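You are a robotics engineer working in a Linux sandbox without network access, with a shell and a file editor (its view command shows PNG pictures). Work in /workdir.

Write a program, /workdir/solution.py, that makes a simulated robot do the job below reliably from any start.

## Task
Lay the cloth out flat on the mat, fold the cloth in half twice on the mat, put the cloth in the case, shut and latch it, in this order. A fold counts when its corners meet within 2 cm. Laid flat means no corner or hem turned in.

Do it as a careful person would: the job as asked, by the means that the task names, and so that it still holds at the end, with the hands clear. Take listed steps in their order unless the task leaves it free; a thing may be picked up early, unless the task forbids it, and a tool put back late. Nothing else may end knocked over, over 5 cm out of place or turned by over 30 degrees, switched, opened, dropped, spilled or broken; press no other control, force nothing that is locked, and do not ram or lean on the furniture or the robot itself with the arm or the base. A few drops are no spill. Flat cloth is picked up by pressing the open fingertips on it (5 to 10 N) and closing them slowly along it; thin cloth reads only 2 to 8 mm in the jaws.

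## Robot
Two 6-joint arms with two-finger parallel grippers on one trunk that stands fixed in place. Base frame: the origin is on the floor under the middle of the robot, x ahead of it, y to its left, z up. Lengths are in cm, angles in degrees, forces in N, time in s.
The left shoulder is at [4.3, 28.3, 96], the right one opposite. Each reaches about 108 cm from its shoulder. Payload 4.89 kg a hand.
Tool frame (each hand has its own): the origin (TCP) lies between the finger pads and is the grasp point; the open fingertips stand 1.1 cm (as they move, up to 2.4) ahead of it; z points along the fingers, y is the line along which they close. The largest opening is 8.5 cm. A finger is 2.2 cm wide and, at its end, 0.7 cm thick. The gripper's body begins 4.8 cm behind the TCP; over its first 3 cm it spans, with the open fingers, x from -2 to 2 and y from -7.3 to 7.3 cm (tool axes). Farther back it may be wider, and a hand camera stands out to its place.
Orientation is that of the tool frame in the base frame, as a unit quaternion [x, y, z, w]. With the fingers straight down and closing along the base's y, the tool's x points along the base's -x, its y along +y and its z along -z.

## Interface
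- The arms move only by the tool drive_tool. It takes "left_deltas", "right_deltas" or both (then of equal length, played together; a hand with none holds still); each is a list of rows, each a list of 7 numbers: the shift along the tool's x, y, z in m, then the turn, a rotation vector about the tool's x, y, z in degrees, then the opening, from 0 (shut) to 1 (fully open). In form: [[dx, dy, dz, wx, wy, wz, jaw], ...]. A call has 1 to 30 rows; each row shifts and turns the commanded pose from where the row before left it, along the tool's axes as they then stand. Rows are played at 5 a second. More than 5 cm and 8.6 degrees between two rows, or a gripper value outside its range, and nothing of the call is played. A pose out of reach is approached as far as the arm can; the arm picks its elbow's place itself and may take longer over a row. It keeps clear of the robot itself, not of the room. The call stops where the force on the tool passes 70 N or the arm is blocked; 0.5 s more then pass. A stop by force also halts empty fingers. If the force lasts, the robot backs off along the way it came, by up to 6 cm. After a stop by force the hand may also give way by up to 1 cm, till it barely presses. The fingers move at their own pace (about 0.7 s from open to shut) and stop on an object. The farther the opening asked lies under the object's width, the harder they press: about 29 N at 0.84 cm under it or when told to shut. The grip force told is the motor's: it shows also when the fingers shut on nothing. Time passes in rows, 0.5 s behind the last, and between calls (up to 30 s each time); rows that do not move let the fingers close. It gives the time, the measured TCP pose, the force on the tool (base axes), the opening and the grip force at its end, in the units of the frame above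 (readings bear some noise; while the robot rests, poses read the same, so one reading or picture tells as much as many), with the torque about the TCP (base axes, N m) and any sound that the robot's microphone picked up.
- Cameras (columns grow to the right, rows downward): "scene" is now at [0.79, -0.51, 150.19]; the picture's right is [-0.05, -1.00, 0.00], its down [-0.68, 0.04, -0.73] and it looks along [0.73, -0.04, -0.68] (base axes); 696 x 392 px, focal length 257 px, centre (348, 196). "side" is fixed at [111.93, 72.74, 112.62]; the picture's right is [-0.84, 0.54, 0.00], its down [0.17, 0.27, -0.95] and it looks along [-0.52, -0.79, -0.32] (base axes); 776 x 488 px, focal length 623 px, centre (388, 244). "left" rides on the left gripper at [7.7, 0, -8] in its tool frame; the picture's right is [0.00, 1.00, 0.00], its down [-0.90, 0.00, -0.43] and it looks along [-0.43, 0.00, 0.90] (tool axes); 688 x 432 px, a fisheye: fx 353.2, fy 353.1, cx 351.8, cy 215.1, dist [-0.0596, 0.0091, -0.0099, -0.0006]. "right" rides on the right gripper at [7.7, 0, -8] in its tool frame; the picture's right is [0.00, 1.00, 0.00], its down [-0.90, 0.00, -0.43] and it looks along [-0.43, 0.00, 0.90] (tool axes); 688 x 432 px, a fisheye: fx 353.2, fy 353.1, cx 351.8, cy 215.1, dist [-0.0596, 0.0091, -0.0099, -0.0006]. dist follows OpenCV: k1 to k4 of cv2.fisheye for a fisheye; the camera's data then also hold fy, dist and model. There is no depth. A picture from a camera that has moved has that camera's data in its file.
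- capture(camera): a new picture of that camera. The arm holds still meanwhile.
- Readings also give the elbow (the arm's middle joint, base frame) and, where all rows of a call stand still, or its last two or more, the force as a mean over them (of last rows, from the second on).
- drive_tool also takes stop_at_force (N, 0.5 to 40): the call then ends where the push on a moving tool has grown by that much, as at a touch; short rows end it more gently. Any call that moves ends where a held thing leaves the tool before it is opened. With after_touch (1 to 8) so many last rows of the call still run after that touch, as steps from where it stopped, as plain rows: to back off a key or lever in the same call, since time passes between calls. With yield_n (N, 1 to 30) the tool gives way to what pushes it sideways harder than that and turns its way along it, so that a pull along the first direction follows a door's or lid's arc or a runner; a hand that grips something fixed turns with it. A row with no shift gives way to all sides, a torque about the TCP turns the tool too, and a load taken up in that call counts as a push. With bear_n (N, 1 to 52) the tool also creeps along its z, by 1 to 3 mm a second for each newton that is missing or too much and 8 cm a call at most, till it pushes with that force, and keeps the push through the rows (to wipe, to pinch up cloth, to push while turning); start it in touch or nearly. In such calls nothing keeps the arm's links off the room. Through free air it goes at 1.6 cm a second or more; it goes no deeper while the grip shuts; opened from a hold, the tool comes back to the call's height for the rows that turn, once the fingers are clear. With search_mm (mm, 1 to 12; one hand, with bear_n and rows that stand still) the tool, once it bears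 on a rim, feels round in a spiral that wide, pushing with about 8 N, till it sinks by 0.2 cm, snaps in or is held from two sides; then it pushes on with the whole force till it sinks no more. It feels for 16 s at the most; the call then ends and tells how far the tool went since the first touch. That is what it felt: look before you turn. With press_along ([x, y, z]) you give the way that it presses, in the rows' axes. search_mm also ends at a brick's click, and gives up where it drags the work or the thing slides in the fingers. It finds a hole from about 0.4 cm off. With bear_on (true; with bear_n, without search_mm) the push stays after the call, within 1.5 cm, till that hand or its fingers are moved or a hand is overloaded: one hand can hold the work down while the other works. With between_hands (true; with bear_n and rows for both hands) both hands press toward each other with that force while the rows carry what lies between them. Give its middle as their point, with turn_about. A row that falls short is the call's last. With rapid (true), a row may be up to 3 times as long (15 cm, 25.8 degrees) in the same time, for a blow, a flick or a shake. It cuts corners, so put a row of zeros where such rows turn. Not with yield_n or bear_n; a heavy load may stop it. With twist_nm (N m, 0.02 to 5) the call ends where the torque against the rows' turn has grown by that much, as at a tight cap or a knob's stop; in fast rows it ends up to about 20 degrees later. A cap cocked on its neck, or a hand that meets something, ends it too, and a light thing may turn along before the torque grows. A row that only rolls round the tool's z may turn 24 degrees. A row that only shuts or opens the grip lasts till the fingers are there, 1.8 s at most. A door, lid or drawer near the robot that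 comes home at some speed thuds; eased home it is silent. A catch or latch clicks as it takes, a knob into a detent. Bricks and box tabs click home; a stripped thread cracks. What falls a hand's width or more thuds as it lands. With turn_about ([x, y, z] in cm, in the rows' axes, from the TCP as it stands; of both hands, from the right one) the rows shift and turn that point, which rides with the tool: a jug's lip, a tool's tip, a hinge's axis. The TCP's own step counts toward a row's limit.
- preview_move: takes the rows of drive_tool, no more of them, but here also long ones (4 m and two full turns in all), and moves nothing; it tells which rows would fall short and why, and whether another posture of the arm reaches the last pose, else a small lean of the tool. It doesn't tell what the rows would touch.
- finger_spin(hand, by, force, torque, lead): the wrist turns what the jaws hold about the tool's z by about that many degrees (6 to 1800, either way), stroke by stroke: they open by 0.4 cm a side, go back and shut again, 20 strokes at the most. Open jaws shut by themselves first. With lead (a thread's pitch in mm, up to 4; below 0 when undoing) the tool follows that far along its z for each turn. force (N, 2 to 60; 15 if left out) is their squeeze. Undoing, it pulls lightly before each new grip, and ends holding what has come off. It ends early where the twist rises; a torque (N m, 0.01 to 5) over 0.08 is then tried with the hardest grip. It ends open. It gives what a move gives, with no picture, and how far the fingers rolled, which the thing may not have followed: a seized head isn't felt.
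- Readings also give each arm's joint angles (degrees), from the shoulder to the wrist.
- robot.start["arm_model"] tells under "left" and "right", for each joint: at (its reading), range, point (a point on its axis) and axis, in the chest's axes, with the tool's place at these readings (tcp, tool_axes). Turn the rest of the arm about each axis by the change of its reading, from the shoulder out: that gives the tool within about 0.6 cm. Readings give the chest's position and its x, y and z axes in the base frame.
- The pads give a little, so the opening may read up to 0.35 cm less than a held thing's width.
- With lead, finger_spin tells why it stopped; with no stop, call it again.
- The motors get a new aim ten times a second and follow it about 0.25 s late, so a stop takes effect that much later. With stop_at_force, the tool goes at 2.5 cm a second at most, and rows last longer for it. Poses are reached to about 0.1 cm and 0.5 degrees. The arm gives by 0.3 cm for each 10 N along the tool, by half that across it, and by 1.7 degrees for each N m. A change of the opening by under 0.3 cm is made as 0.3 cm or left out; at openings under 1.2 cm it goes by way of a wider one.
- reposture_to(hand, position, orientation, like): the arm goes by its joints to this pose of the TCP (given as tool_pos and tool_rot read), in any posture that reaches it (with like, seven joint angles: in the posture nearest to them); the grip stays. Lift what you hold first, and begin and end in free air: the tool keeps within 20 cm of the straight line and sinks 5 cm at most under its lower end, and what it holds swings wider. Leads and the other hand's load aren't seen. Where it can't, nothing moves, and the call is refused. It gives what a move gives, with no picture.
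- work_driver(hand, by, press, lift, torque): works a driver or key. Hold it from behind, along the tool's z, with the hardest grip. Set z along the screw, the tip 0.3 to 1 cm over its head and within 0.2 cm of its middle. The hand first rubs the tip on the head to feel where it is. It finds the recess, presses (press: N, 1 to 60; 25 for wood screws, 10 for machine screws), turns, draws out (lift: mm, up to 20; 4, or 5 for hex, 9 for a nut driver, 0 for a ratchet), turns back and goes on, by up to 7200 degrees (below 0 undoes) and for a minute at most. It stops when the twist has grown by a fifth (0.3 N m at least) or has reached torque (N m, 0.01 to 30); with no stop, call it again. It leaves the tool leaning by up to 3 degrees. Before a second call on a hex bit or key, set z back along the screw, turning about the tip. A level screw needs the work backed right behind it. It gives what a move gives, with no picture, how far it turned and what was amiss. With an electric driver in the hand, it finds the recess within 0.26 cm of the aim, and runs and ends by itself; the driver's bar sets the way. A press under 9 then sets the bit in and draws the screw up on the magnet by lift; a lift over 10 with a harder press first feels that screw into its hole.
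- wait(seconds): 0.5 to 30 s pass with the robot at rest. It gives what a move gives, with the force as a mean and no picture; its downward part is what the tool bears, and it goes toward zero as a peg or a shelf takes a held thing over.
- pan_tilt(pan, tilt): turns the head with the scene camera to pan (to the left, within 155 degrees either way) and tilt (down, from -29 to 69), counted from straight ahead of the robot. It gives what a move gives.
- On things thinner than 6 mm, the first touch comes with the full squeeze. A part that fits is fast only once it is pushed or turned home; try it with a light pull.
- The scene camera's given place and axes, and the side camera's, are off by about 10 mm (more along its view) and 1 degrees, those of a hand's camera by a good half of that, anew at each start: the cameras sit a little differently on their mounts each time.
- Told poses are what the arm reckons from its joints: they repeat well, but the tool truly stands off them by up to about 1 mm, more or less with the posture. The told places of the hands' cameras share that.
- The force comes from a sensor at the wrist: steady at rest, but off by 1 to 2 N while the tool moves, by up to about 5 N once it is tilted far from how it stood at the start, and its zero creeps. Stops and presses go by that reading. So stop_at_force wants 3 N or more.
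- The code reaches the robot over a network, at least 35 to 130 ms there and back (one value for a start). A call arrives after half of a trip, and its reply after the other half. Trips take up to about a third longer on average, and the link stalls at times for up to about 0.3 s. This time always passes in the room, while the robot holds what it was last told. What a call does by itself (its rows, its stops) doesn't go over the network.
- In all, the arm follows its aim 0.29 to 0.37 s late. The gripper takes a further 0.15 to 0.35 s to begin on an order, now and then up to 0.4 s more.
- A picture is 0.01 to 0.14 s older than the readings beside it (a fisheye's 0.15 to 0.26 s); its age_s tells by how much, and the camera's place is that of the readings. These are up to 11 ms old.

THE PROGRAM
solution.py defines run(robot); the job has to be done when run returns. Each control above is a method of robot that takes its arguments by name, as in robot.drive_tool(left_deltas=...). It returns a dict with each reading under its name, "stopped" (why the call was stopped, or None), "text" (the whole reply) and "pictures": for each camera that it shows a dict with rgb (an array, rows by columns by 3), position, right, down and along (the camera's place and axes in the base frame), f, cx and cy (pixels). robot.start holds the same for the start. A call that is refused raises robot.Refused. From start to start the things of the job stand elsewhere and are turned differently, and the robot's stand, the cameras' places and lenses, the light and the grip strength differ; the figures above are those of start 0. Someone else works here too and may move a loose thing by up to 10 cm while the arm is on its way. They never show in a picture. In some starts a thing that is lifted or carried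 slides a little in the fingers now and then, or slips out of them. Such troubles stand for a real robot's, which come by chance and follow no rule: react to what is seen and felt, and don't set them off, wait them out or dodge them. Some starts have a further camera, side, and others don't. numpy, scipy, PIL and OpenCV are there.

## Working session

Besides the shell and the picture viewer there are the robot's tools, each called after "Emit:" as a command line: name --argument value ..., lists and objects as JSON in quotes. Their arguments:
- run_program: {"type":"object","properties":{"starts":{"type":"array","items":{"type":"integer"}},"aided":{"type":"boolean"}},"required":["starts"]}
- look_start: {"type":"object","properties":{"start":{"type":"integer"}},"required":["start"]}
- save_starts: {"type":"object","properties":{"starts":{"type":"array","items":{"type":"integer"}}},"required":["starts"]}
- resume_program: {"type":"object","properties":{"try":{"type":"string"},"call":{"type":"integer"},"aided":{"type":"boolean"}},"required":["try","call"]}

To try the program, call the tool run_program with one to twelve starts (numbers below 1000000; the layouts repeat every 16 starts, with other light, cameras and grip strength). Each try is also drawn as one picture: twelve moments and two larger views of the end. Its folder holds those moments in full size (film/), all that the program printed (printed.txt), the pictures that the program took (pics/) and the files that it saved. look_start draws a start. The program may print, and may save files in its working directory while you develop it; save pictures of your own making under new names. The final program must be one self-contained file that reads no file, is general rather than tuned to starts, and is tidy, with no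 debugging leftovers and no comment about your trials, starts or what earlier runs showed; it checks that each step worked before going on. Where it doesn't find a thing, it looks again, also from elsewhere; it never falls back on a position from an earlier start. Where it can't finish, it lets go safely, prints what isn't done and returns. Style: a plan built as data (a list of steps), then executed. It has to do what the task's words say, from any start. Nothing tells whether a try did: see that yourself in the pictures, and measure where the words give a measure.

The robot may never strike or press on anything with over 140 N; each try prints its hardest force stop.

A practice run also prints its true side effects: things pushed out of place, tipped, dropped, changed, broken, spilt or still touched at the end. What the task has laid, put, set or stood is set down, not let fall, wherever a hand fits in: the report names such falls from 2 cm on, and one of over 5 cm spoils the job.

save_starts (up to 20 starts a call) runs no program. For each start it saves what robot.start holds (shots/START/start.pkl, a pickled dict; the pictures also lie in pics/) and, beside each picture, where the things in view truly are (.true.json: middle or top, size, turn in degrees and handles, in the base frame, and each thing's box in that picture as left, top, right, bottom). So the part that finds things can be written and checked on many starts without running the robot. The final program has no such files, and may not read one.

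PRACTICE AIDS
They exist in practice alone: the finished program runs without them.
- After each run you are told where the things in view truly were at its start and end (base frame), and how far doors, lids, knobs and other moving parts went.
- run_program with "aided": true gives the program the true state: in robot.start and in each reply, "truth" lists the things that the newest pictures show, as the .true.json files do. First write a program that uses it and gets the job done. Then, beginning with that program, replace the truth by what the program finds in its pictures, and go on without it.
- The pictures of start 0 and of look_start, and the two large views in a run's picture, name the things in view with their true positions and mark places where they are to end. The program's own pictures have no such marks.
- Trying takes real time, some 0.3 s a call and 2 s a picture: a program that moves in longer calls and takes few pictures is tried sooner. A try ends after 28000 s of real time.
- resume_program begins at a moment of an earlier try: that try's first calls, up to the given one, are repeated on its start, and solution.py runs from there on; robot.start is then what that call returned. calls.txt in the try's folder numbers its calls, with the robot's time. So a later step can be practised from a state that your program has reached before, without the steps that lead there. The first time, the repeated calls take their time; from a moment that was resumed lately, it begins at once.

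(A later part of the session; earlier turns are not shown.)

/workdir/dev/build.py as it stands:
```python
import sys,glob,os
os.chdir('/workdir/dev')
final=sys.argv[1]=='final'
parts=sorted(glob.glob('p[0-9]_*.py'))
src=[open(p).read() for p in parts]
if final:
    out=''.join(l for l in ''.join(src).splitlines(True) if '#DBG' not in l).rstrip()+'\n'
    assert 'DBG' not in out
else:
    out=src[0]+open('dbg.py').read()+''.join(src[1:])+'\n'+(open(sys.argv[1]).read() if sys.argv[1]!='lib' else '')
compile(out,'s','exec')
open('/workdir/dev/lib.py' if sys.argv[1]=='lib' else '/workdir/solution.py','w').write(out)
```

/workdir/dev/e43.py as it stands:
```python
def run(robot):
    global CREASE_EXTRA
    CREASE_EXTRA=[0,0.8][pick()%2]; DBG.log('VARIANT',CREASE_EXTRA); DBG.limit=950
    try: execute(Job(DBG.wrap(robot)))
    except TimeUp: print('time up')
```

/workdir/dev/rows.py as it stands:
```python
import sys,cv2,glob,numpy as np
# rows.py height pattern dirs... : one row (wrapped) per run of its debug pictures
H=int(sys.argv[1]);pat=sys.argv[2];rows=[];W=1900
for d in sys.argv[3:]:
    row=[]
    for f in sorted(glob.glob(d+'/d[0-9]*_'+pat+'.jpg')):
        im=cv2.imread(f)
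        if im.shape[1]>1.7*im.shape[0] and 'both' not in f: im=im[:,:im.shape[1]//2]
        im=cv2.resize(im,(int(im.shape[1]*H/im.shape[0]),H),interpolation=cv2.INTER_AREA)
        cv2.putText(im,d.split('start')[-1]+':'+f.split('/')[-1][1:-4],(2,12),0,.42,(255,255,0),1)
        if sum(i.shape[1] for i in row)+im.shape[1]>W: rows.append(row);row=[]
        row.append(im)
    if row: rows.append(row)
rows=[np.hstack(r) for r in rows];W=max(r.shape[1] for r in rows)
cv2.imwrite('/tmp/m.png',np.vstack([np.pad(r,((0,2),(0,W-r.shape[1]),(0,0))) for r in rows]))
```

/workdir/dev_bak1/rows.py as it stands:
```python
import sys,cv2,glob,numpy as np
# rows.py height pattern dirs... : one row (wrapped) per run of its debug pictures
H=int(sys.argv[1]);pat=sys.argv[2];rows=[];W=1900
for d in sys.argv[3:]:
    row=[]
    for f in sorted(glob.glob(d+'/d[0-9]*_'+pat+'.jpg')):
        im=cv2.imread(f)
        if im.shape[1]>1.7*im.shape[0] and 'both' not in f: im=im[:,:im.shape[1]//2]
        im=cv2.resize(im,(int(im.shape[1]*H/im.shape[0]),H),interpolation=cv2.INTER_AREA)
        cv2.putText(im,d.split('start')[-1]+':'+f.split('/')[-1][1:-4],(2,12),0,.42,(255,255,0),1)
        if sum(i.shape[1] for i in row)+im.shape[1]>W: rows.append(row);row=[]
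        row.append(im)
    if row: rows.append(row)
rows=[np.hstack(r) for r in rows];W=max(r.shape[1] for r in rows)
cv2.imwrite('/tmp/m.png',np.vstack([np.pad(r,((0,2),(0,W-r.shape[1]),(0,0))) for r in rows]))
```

```bash
cd /workdir; python3 dev/rows.py 250 '*' runs/076_start9; cut -c1-250 runs/076_start9/log.txt | grep -v "  view\|saved"
```

```text
[473 834s]   drive  l [ 71.1  12.9 110.3  -0.1   0.1  -0.5] w8.48 F[-0.5  0.6 -0.7] | r [ 71.1 -13.1 110.    0.1   0.3  -0.3] w8.53 F[-0.3  0.2 -0.5]  
[476 834s] TRUE cloth look [[91.7, -16.0, 74.4], [65.4, -12.8, 75.8], [66.8, 13.5, 74.9], [94.1, 10.9, 74.3]] top 75.8 d01,12,23,30,02,13=[26.5 26.4 27.4 27.  38.6 37.3] open 0.99
[476 834s] area 753
[476 834s] brink [-22.75 -22.65 -22.65 -22.58 -22.55] 62
[477 840s]   drive  l [ 71.   11.3  77.2 -93.5  -0.2   0.1] w0.00 F[0.3 0.2 0.7] | r [ 69.5 -11.1  77.1  86.    0.    0. ] w0.00 F[-0.5  1.   0. ]  
[478 841s]   drive  l [ 71.   11.3  74.8 -93.9   0.1   0.2] w0.00 F[0.1 0.1 0.4] | r [ 69.6 -11.1  74.8  86.    0.    0. ] w0.00 F[-0.3  0.7 -0.3]  
[479 843s]   drive {'bear_n': 7, 'bear_on': True} l [ 71.   11.3  74.2 -94.    0.3   0.2] w0.00 F[-1.4  0.9  5. ] | r [ 69.6 -11.2  74.2  86.    0.1  -0.1] w0.00 F[-1.2  0.4  5.1]  
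[480 847s]   drive {'bear_n': 7, 'bear_on': True} l [ 59.5  11.5  74.  -90.1  -0.1  -0.2] w0.00 F[1.4 0.1 6.7] | r [ 59.3 -11.   74.   89.8   0.2  -0. ] w0.00 F[1.6 1.1 7.3]  
[480 847s] TRUE cloth dragged [[82.4, -14.9, 74.4], [56.1, -12.3, 76.2], [55.8, 13.0, 74.2], [83.4, 12.4, 74.3]] top 76.2 d01,12,23,30,02,13=[26.5 25.4 27.6 27.3 38.5 36.9] open 0.99
[480 847s] goal [55.46 13.74] [ 55.41 -13.17]
[483 849s]   drive  l [ 59.4  11.5  82.7 -90.1  -0.   -0.2] w7.00 F[-0.7  0.3 -0.5] | r [ 59.2 -11.   82.7  90.3  -0.3   0.3] w7.00 F[-0.7  0.8 -0.3]  
[486 849s] TRUE cloth over [[82.4, -14.9, 74.4], [55.4, -12.4, 73.7], [55.9, 13.2, 73.8], [83.3, 12.4, 74.3]] top 74.8 d01,12,23,30,02,13=[27.1 25.6 27.4 27.3 38.6 37.3] open 0.98
[486 849s] ends [ 56.14  14.09  55.54 -12.81]
[487 854s]   drive  l [ 59.5  12.3  73.  -90.2  64.6  -0.3] w6.00 F[ 0.8 -0.1  2.4] | r [ 59.5 -11.   72.9  89.6  65.1  -0.6] w6.00 F[-1.7 -0.2 -2.6]  
[490 856s]   drive  l [ 58.7  12.3  75.5 -90.2  65.1  -0.2] w3.52 F[0.5 0.6 2.6] | r [ 58.7 -11.1  75.5  90.   65.1   0.3] w3.52 F[-1.5 -0.7 -3.6]  
[492 858s]   drive  l [ 58.   12.3  74.4 -89.7  65.6   0.2] w0.16 F[ 1.6 -0.5  7.8] | r [ 57.9 -11.   74.3  89.5  65.3  -0.7] w0.16 F[-0.5 -0.9  0.4]  
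[494 858s] TRUE cloth shut [[82.3, -14.9, 74.4], [56.6, -12.2, 74.9], [56.0, 13.3, 75.3], [83.3, 12.4, 74.3]] top 75.4 d01,12,23,30,02,13=[25.8 25.5 27.3 27.3 38.6 36.3] open 0.98
[494 858s] FACE [(0.16, array([ 57.99,  12.26,  74.41, -89.71,  65.58,   0.17])), (0.16, array([ 57.86, -11.  ,  74.33,  89.52,  65.29,  -0.7 ]))]
[495 860s]   drive  l [ 61.   12.2  79.9 -89.8  39.4   0.1] w0.16 F[-0.5  0.1  1.1] | r [ 60.9 -11.   80.   89.5  39.7   0.2] w0.16 F[-1.3  0.  -2.1]  
[496 864s]   drive  l [ 95.6  11.5 102.1 -90.3  22.2  -0.7] w0.16 F[ 0.3 -0.1  0.1] | r [ 95.5 -11.5 102.   89.8  22.    0.5] w0.16 F[-1.4  0.2 -1.1]  
[497 864s] TRUE cloth hanging [[96.9, -15.0, 77.2], [95.0, -12.7, 103.2], [94.8, 12.5, 104.2], [96.4, 11.7, 77.6]] top 104.4 d01,12,23,30,02,13=[26.2 25.2 26.7 26.7 38.6 35.4] open 0.14
[498 870s]   drive  l [ 67.7  11.5  75.5 -90.1  47.9  -0.4] w0.16 F[ 0.1 -0.4  1.8] | r [ 67.7 -11.8  75.7  90.3  47.9   0.3] w0.16 F[-0.8 -0.7 -1.8]  
[499 871s]   drive  l [ 67.7  11.5  75.5 -90.1  47.9  -0.4] w1.56 F[ 0.1 -0.4  1.8] | r [ 67.7 -11.8  75.7  90.4  47.9   0.3] w1.56 F[-0.9 -0.6 -1.8]  
[500 874s]   drive  l [ 62.7  11.5  80.5 -90.1  47.9  -0.4] w1.56 F[ 0.5 -0.1  1.2] | r [ 62.7 -11.8  80.6  90.4  47.9   0.3] w1.56 F[-0.8  0.  -2.4]  
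[502 879s]   drive  l [ 71.1  12.9 110.2   0.1  -0.2   0.2] w8.53 F[-1.1  0.4 -0.4] | r [ 71.2 -13.  110.1  -0.2  -0.   -0.2] w8.53 F[-0.9  0.9 -0.3]  
[505 879s] TRUE cloth look [[92.4, -15.1, 74.4], [66.6, -13.2, 75.4], [65.4, 12.5, 75.0], [92.4, 11.6, 74.3]] top 75.4 d01,12,23,30,02,13=[25.9 25.7 27.  26.7 38.6 35.8] open 1.00
[505 879s] area 764
[505 879s] flat? [27.68 27.62 27.57 27.31] [38.91 38.99] gaps [0.01 1.05 0.5  1.26] hem 0.91 over -1.7
[506 886s]   drive  l [ 69.7  10.5  77.1 -87.9   0.2   0. ] w0.00 F[-0.9  0.   0.1] | r [ 70.3 -12.   77.2  91.8  -0.2  -0.1] w0.00 F[-0.7  0.5 -0.1]  
[507 887s]   drive  l [ 69.6  10.6  74.7 -87.9   0.2   0. ] w0.00 F[-0.5  0.  -0.3] | r [ 70.4 -12.   74.7  92.3   0.2   0.4] w0.00 F[-0.6  0.7  0. ]  
[508 888s]   drive {'bear_n': 7, 'bear_on': True} l [ 69.6  10.7  74.2 -87.9   0.2   0. ] w0.00 F[-1.7  0.4  5.6] | r [ 70.3 -12.   74.2  92.3   0.3   0.3] w0.00 F[-1.3  0.4  5.3]  
[509 892s]   drive {'bear_n': 7, 'bear_on': True} l [ 59.4  10.5  74.  -90.3   0.2  -0.1] w0.00 F[1.3 0.8 6.5] | r [ 59.4 -12.   74.   89.8   0.2  -0. ] w0.00 F[1.5 0.4 5.7]  
[509 892s] TRUE cloth dragged [[81.8, -16.1, 74.4], [55.8, -12.5, 73.8], [55.8, 12.0, 75.1], [83.2, 11.3, 74.3]] top 75.1 d01,12,23,30,02,13=[26.3 24.5 27.4 27.4 38.3 36.3] open 0.97
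[509 892s] goal [55.46 12.67] [ 55.41 -14.34]
[512 894s]   drive  l [ 59.3  10.5  82.7 -90.3  -0.1  -0.1] w7.08 F[-0.3  0.2 -0.4] | r [ 59.3 -12.   82.7  89.8  -0.2   0. ] w7.04 F[-0.7  0.5  0.1]  
[515 894s] TRUE cloth over [[81.8, -16.1, 74.4], [55.9, -12.7, 73.1], [55.7, 12.2, 73.5], [83.1, 11.3, 74.3]] top 74.7 d01,12,23,30,02,13=[26.2 24.9 27.4 27.4 38.5 36.3] open 0.97
[515 894s] ends [ 56.24  12.86  56.24 -14.24]
[516 899s]   drive  l [ 59.4  11.1  73.  -89.9  64.6  -0.1] w6.04 F[ 0.5 -0.7  2.3] | r [ 59.5 -12.5  73.   89.8  64.8  -0.5] w6.04 F[-1.2 -0.4 -3.2]  
[519 901s]   drive  l [ 58.7  11.1  75.5 -90.2  65.2   0.2] w3.56 F[ 0.5 -0.3  2.4] | r [ 58.7 -12.4  75.5  89.9  65.3  -0.3] w3.56 F[-0.8 -0.4 -3.4]  
[521 904s]   drive  l [ 58.   11.   74.4 -90.2  65.7  -0.7] w0.16 F[ 2.1 -0.5  7.2] | r [ 57.9 -12.4  74.3  89.9  64.7   0. ] w0.16 F[-0.8 -0.6 -2.6]  
[523 904s] TRUE cloth shut [[81.8, -16.1, 74.4], [57.1, -12.3, 74.7], [55.7, 12.4, 75.4], [83.0, 11.3, 74.3]] top 75.4 d01,12,23,30,02,13=[25.  24.7 27.3 27.4 38.7 35. ] open 0.98
[523 904s] FACE [(0.16, array([ 57.96,  11.03,  74.41, -90.19,  65.69,  -0.71])), (0.16, array([ 57.85, -12.43,  74.27,  89.9 ,  64.71,   0.03]))]
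[524 906s]   drive  l [ 61.   11.   79.9 -90.3  39.6  -0. ] w0.16 F[-0.2  0.1  0.5] | r [ 60.8 -12.4  80.1  89.9  40.1  -0.1] w0.16 F[-0.7 -0.2 -2.9]  
[525 910s]   drive  l [ 95.6  11.7 102.1 -89.8  21.8  -0.4] w0.16 F[-0.3  0.2  0.9] | r [ 95.5 -11.9 102.2  90.2  22.1   0.9] w0.16 F[-1.   0.1 -1. ]  
[526 910s] TRUE cloth hanging [[96.8, -14.8, 77.6], [95.3, -11.8, 102.9], [94.7, 13.1, 104.3], [96.1, 11.9, 77.7]] top 104.3 d01,12,23,30,02,13=[25.5 24.9 26.7 26.7 38.7 34.6] open 0.15
[527 916s]   drive  l [ 67.8  11.7  75.5 -90.   48.   -0.4] w0.16 F[ 0.6 -0.1  1.3] | r [ 67.7 -11.7  75.4  89.6  47.6  -0.2] w0.16 F[-0.8  0.  -2.1]  
[528 917s]   drive  l [ 67.8  11.7  75.5 -90.   48.   -0.4] w1.56 F[ 0.6 -0.1  1.4] | r [ 67.7 -11.7  75.4  89.6  48.1  -0.1] w1.56 F[-1.  -0.3 -2.1]  
[529 920s]   drive  l [ 62.8  11.7  80.4 -90.   48.   -0.4] w1.56 F[0.7 0.1 1.6] | r [ 62.7 -11.7  80.5  89.6  48.1  -0.1] w1.56 F[-1.1 -0.2 -2.9]  
[531 925s]   drive  l [ 71.1  12.8 110.1   0.   -0.2   0.2] w8.53 F[-0.2 -0.3  0.1] | r [ 71.2 -12.8 110.    0.1  -0.3  -0.2] w8.48 F[-1.2  0.7  0.4]  
[534 925s] TRUE cloth look [[91.4, -14.7, 74.4], [66.9, -12.1, 75.4], [65.3, 13.0, 75.0], [92.1, 11.9, 74.3]] top 75.8 d01,12,23,30,02,13=[24.7 25.2 26.8 26.6 38.1 34.8] open 0.95
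[534 925s] area 735
[534 925s] flat? [27.12 27.84 25.95 27.07] [38.07 38.28] gaps [0.08 1.16 0.41 0.96] hem 0.84 over -1.8
```

View /tmp/m.png

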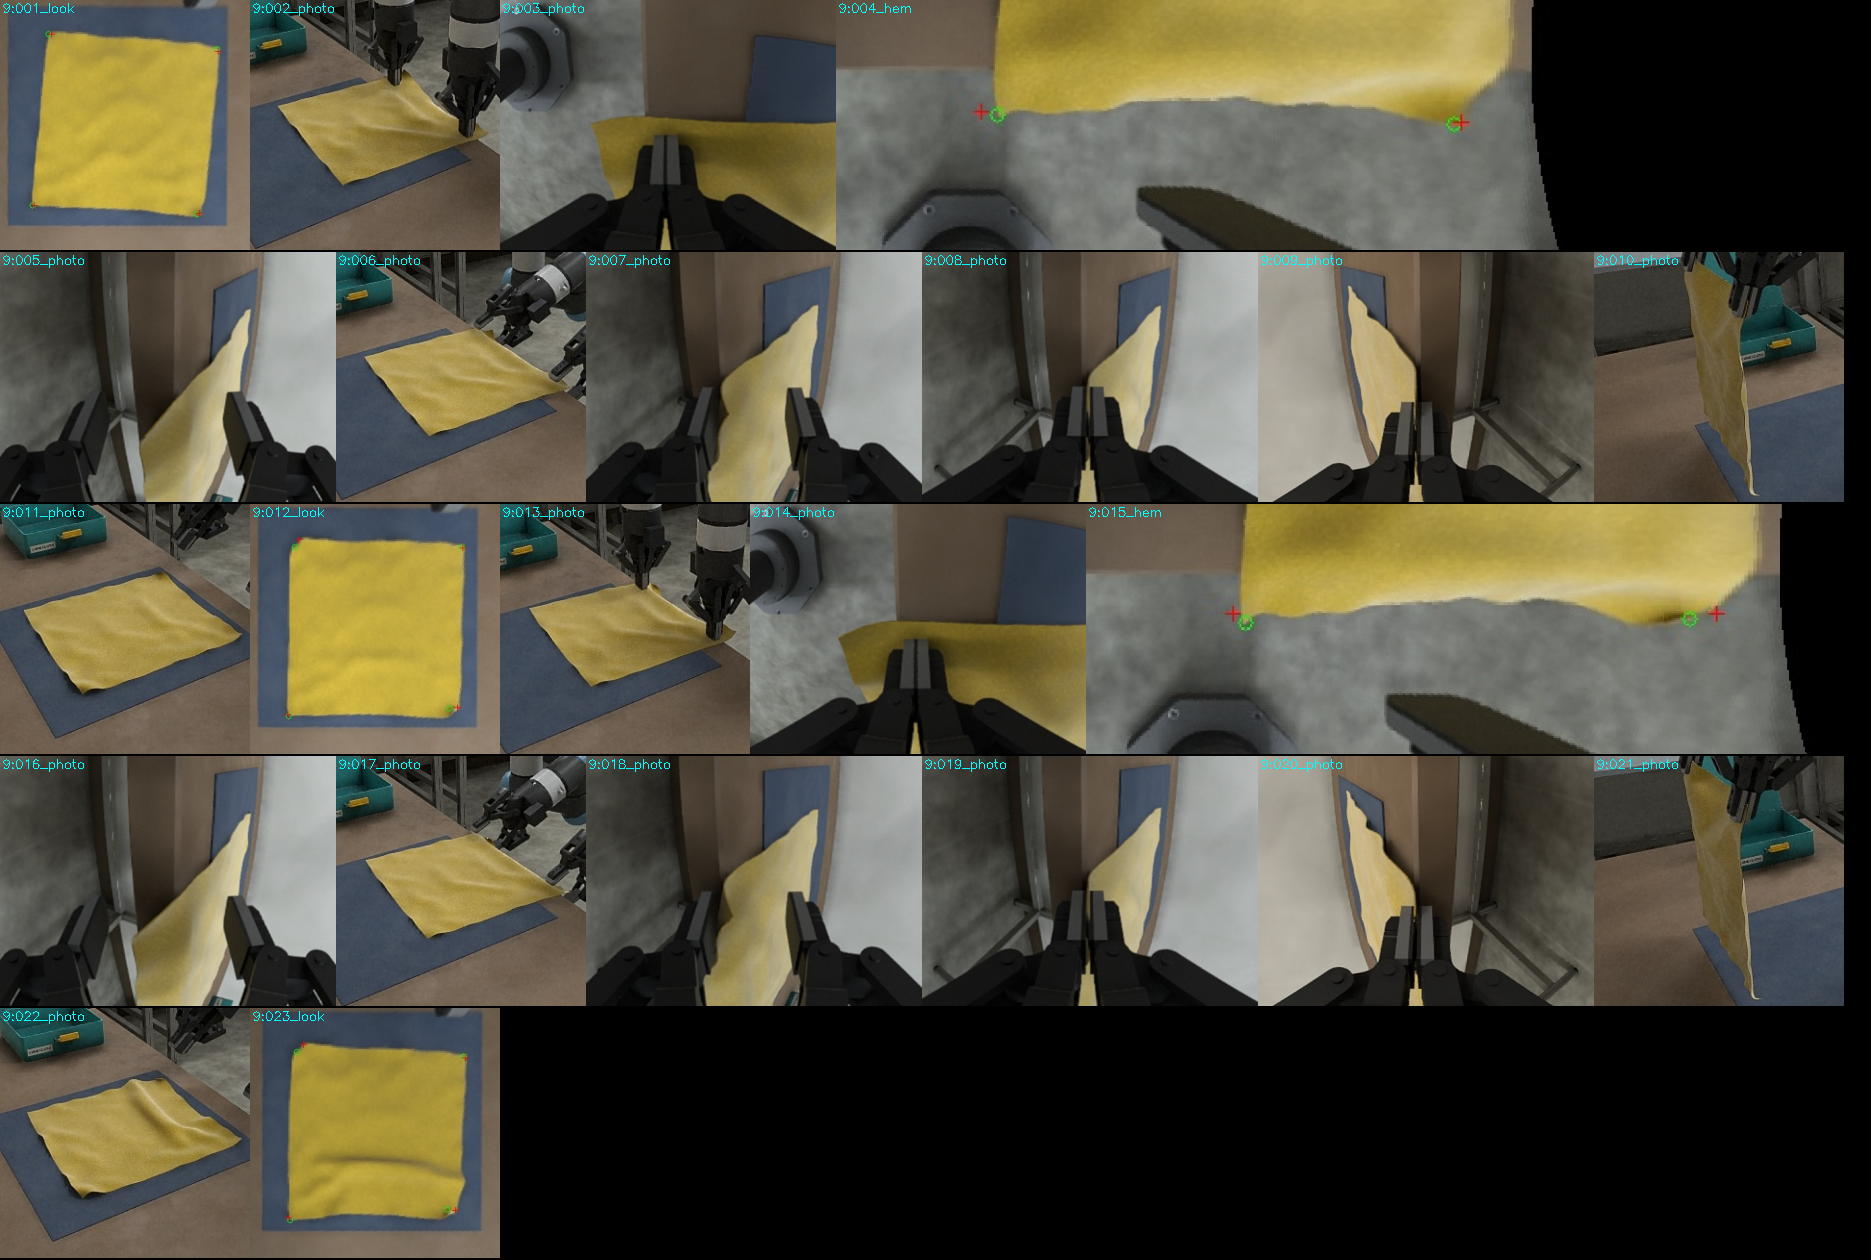

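```bash
cd /workdir/dev && wc -l p*.py dbg.py e43.py e44.py build.py && cat p1_geometry.py p2_motion.py
```

```text
  174 p1_geometry.py
   90 p2_motion.py
  323 p3_vision.py
  121 p4_survey.py
  165 p5_shape.py
  211 p6_grips.py
  127 p7_spread.py
  176 p8_fold.py
  228 p9_case.py
   82 dbg.py
    5 e43.py
   52 e44.py
   12 build.py
 1766 total
"""Spread a cloth on the mat, fold it twice, put it in the case, shut and latch the case.

Lengths are in cm and angles in degrees, in the robot's base frame.  A hand's pose is the
vector (x, y, z, yaw, lean_x, lean_y): the place of the shut fingertips, the way from the
hand camera to the fingers (they close across it), and how far the fingers lean from straight down.
"""
from dataclasses import dataclass, replace

import cv2
import numpy as np
from scipy.optimize import least_squares
from scipy.spatial.transform import Rotation

HANDS = ("left", "right")
SIDE = {"left": 1, "right": -1}
OTHER = {"left": "right", "right": "left"}
FULL_OPENING = 8.5
FINGER = 0.7                   # a fingertip's thickness
TIP = 2.5                      # shut fingertips ahead of the TCP
ROW_TIME = 0.2
TABLE_GUESS = 74.0             # only for the first look; the height is then felt


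class Trouble(Exception):
    """A step did not come out as it should, and has to be tried again."""


class Rumpled(Trouble):
    """The cloth has lost its shape, and has to be laid out anew."""


# ---------------------------------------------------------------- geometry

def unit(vector):
    vector = np.asarray(vector, float)
    return vector / max(np.linalg.norm(vector), 1e-9)


def heading(angle):
    return np.array([np.cos(np.radians(angle)), np.sin(np.radians(angle))])


def bearing(vector):
    return float(np.degrees(np.arctan2(vector[1], vector[0])))


def wrap(angle, period=360.0):
    return (angle + period / 2) % period - period / 2


def across(vector):
    """The vector turned a quarter turn to the left."""
    return np.array([-vector[1], vector[0]])


def distance(a, b):
    return float(np.linalg.norm(np.asarray(a) - np.asarray(b)))


def pose(xy, z, yaw=0.0, lean=(0.0, 0.0)):
    return np.array([xy[0], xy[1], z, yaw, lean[0], lean[1]], float)


def shifted(hand_pose, x=0.0, y=0.0, z=0.0):
    return hand_pose + np.array([x, y, z, 0, 0, 0])


def at_height(hand_pose, z):
    return shifted(hand_pose, z=z - hand_pose[2])


def tip_retreat(opening):
    """How far the open fingertips stand behind the shut ones."""
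    return 1.4 * (opening / FULL_OPENING) ** 2.3


def lean_matrix(lean):
    return Rotation.from_rotvec([lean[1], -lean[0], 0], degrees=True).as_matrix()


def tool_frame(hand_pose):
    """TCP and tool axes of a pose."""
    c, s = heading(hand_pose[3])
    axes = lean_matrix(hand_pose[4:]) @ np.array([[-c, -s, 0], [-s, c, 0], [0, 0, -1]])
    return hand_pose[:3] - TIP * axes[:, 2], axes


def pose_of(tcp, axes):
    along = axes[:, 2]
    lean = unit(along[:2]) * np.degrees(np.arccos(np.clip(-along[2], -1, 1)))
    upright = lean_matrix(lean).T @ axes
    tip = tcp + TIP * along
    return pose(tip, tip[2], bearing(-upright[:, 0]), lean)


def segment_distances(points, a, b):
    share = np.clip((points - a) @ (b - a) / max((b - a) @ (b - a), 1e-9), 0, 1)
    return np.linalg.norm(points - a - share[:, None] * (b - a), axis=1)


def outside_hull(points, corners):
    """How far each point lies outside the corners' convex hull (negative inside)."""
    hull = corners[cv2.convexHull(corners.astype(np.float32), returnPoints=False)[:, 0]]
    edges = np.roll(hull, -1, axis=0) - hull
    normals = np.column_stack([edges[:, 1], -edges[:, 0]])
    normals /= np.maximum(np.linalg.norm(normals, axis=1, keepdims=True), 1e-9)
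    return (points @ normals.T - (hull * normals).sum(axis=1)).max(axis=1)


class Arm:
    """Reach and bulk of one arm, worked out from the robot's own model."""

    def __init__(self, hand, start):
        model = start["arm_model"][hand]
        point, axis = np.array(model["point"]), np.array(model["axis"])
        self.side = SIDE[hand]
        self.base = point[0] + start["chest position"]
        self.upper = np.linalg.norm(np.cross(point[3] - point[1], axis[1]))
        self.fore = np.linalg.norm(np.cross(point[4] - point[3], axis[1]))
        self.offset = abs((point[5] - point[0]) @ axis[1])
        self.wrist = abs((point[6] - point[5]) @ axis[5])
        self.tool = abs((model["tcp"] - point[5]) @ axis[6])

    def joints(self, hand_pose):
        """The arm's heading, and the crossing points of its last three axes."""
        tcp, axes = tool_frame(hand_pose)
        last = tcp - self.tool * axes[:, 2]
        out = (last - self.base)[:2]
        turn = bearing(out) + self.side * np.degrees(np.arcsin(self.offset / np.linalg.norm(out)))
        lateral = np.append(across(heading(turn)), 0)
        middle = last - self.wrist * unit(np.cross(axes[:, 2], lateral))
        return turn, middle + self.side * self.offset * lateral, middle, last

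    def slack(self, hand_pose):
        """How much farther the arm could stretch."""
        return self.upper + self.fore - distance(self.joints(hand_pose)[1], self.base)

    def can_roll(self, hand_pose):
        return abs(hand_pose[3] - self.joints(hand_pose)[0]) < 160 and abs(hand_pose[3]) < 176

    def can_follow(self, route):
        return all(self.slack(step) > 2.0 and self.can_roll(step) for step in route)

    def within_reach(self, hand_pose, way=None):
        """The pose, leant just enough to be reached: outward, or along the given way."""
        outward = unit(hand_pose[:2] - self.base[:2])
        way = outward if way is None else way * np.sign(way @ outward or 1)
        leant = hand_pose.copy()
        for _ in range(55):
            if self.slack(leant) > 2.0:
                break
            leant[4:] += way
        return leant

    def clearance(self, hand_pose, points):
        """Least gap between the points and the arm, from the elbow to the gripper's body."""
        turn, first, middle, last = self.joints(hand_pose)
        tcp, axes = tool_frame(hand_pose)
        span = min(distance(first, self.base), self.upper + self.fore - 0.01)
        line = unit(first - self.base)
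        part = (span ** 2 + self.upper ** 2 - self.fore ** 2) / (2 * span)
        upward = unit(np.array([0, 0, 1]) - line[2] * line)
        elbow = self.base + part * line + np.sqrt(self.upper ** 2 - part ** 2) * upward
        capsules = [
            (elbow, first, 4.5),
            (first + 2.5 * unit(first - middle), middle, 4.3),
            (middle + 2.5 * unit(middle - last), last, 4.3),
            (last - 2.5 * axes[:, 2], tcp - 12 * axes[:, 2], 4.3),
            (tcp + axes @ (0, -4, -7.5), tcp + axes @ (0, 4, -7.5), 2.8),
            (tcp + axes @ (4, 0, -12), tcp + axes @ (8.5, 0, -9.5), 2.8),
        ]
        return min(segment_distances(points, a, b).min() - radius for a, b, radius in capsules)


# ---------------------------------------------------------------- motion

class Hands:
    """Both hands: their latest readings and their moves."""

    def __init__(self, robot):
        self.robot = robot
        self.reading = robot.start
        self.arm = {hand: Arm(hand, robot.start) for hand in HANDS}
        self.opening = {hand: min(self.width(hand), FULL_OPENING) for hand in HANDS}
        self.empty = dict.fromkeys(HANDS, 0.0)     # what the jaws read when shut on nothing

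    def frame(self, hand):
        return (np.array(self.reading[hand + "_tool_pos"], float),
                Rotation.from_quat(self.reading[hand + "_tool_rot"]).as_matrix())

    def pose(self, hand):
        return pose_of(*self.frame(hand))

    def width(self, hand):
        return self.reading[hand + "_width"]

    def force(self, hand):
        return np.array(self.reading.get(hand + "_mean force", self.reading[hand + "_ft_force"]))

    def holds(self, hand):
        return self.opening[hand] == 0 and self.width(hand) > self.empty[hand] + 0.055

    def heard(self, sound):
        return any(line.startswith("heard") and sound in line for line in self.reading["text"].splitlines())

    def wait(self, seconds=0.5):
        self.reading = self.robot.wait(seconds=seconds)

    def play(self, tracks, openings=None, **options):
        """Drive the hands through equally long lists of poses; tell why that stopped, if it did."""
        rows = {}
        for hand, track in tracks.items():
            widths = np.broadcast_to((openings or self.opening).get(hand, self.opening[hand]), len(track))
            tcp, axes = self.frame(hand)
            rows[hand] = []
            for step, width in zip(track, widths):
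                new_tcp, new_axes = tool_frame(step)
                turn = Rotation.from_matrix(axes.T @ new_axes).as_rotvec(degrees=True)
                row = [*(axes.T @ (new_tcp - tcp) / 100), *turn, width / FULL_OPENING]
                rows[hand].append([float(value) for value in row])
                tcp, axes = new_tcp, new_axes
            self.opening[hand] = float(widths[-1])
        for first in range(0, len(track), 30):
            deltas = {hand + "_deltas": part[first:first + 30] for hand, part in rows.items()}
            self.reading = self.robot.drive_tool(**deltas, **options)
            DBG.drive(self, options)  #DBG
            if self.reading["stopped"]:
                return self.reading["stopped"]
        return None

    def trace(self, routes, speed=18.0, openings=None, **options):
        """Move smoothly from where the hands are through their routes (as many poses each)."""
        knots = {hand: np.array([self.pose(hand), *route]) for hand, route in routes.items()}
        legs = 1e-3
        for route in knots.values():
            steps = np.diff(route, axis=0)
            turn = np.abs(steps[:, 3]) + np.linalg.norm(steps[:, 4:], axis=1)
            legs = np.maximum(legs, np.maximum(np.linalg.norm(steps[:, :3], axis=1) / speed, turn / 36))
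        times = np.concatenate([[0], np.cumsum(legs)])
        count = int(np.ceil(times[-1] / ROW_TIME))
        pace = np.array([0.35, 0.7] + [1] * (count - 2) + [0.7, 0.35] if count > 2 else [1] * count)
        moments = np.cumsum(pace) / pace.sum() * times[-1]
        tracks = {hand: np.column_stack([np.interp(moments, times, column) for column in route.T])
                  for hand, route in knots.items()}
        return self.play(tracks, openings, **options)

    def go(self, routes, speed=18.0, openings=None):
        """Move through free air, leaning where the reach needs it, and make sure of arriving."""
        routes = {hand: [self.arm[hand].within_reach(step) for step in np.atleast_2d(route)]
                  for hand, route in routes.items()}
        stopped = self.trace(routes, speed, openings)
        for hand, route in routes.items():
            if stopped or distance(self.pose(hand)[:3], route[-1][:3]) > 1.5:
                raise Trouble(f"the {hand} hand did not get through ({stopped or 'fell short'})")

    def set_opening(self, openings):
        self.play({hand: [self.pose(hand)] for hand in openings}, openings)

    def touch(self, targets, force=4.0):
        """Creep toward the targets until something is felt; tell whether it was."""
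        routes = {hand: [target] for hand, target in targets.items()}
        return self.trace(routes, speed=2.5, stop_at_force=force) is not None
```

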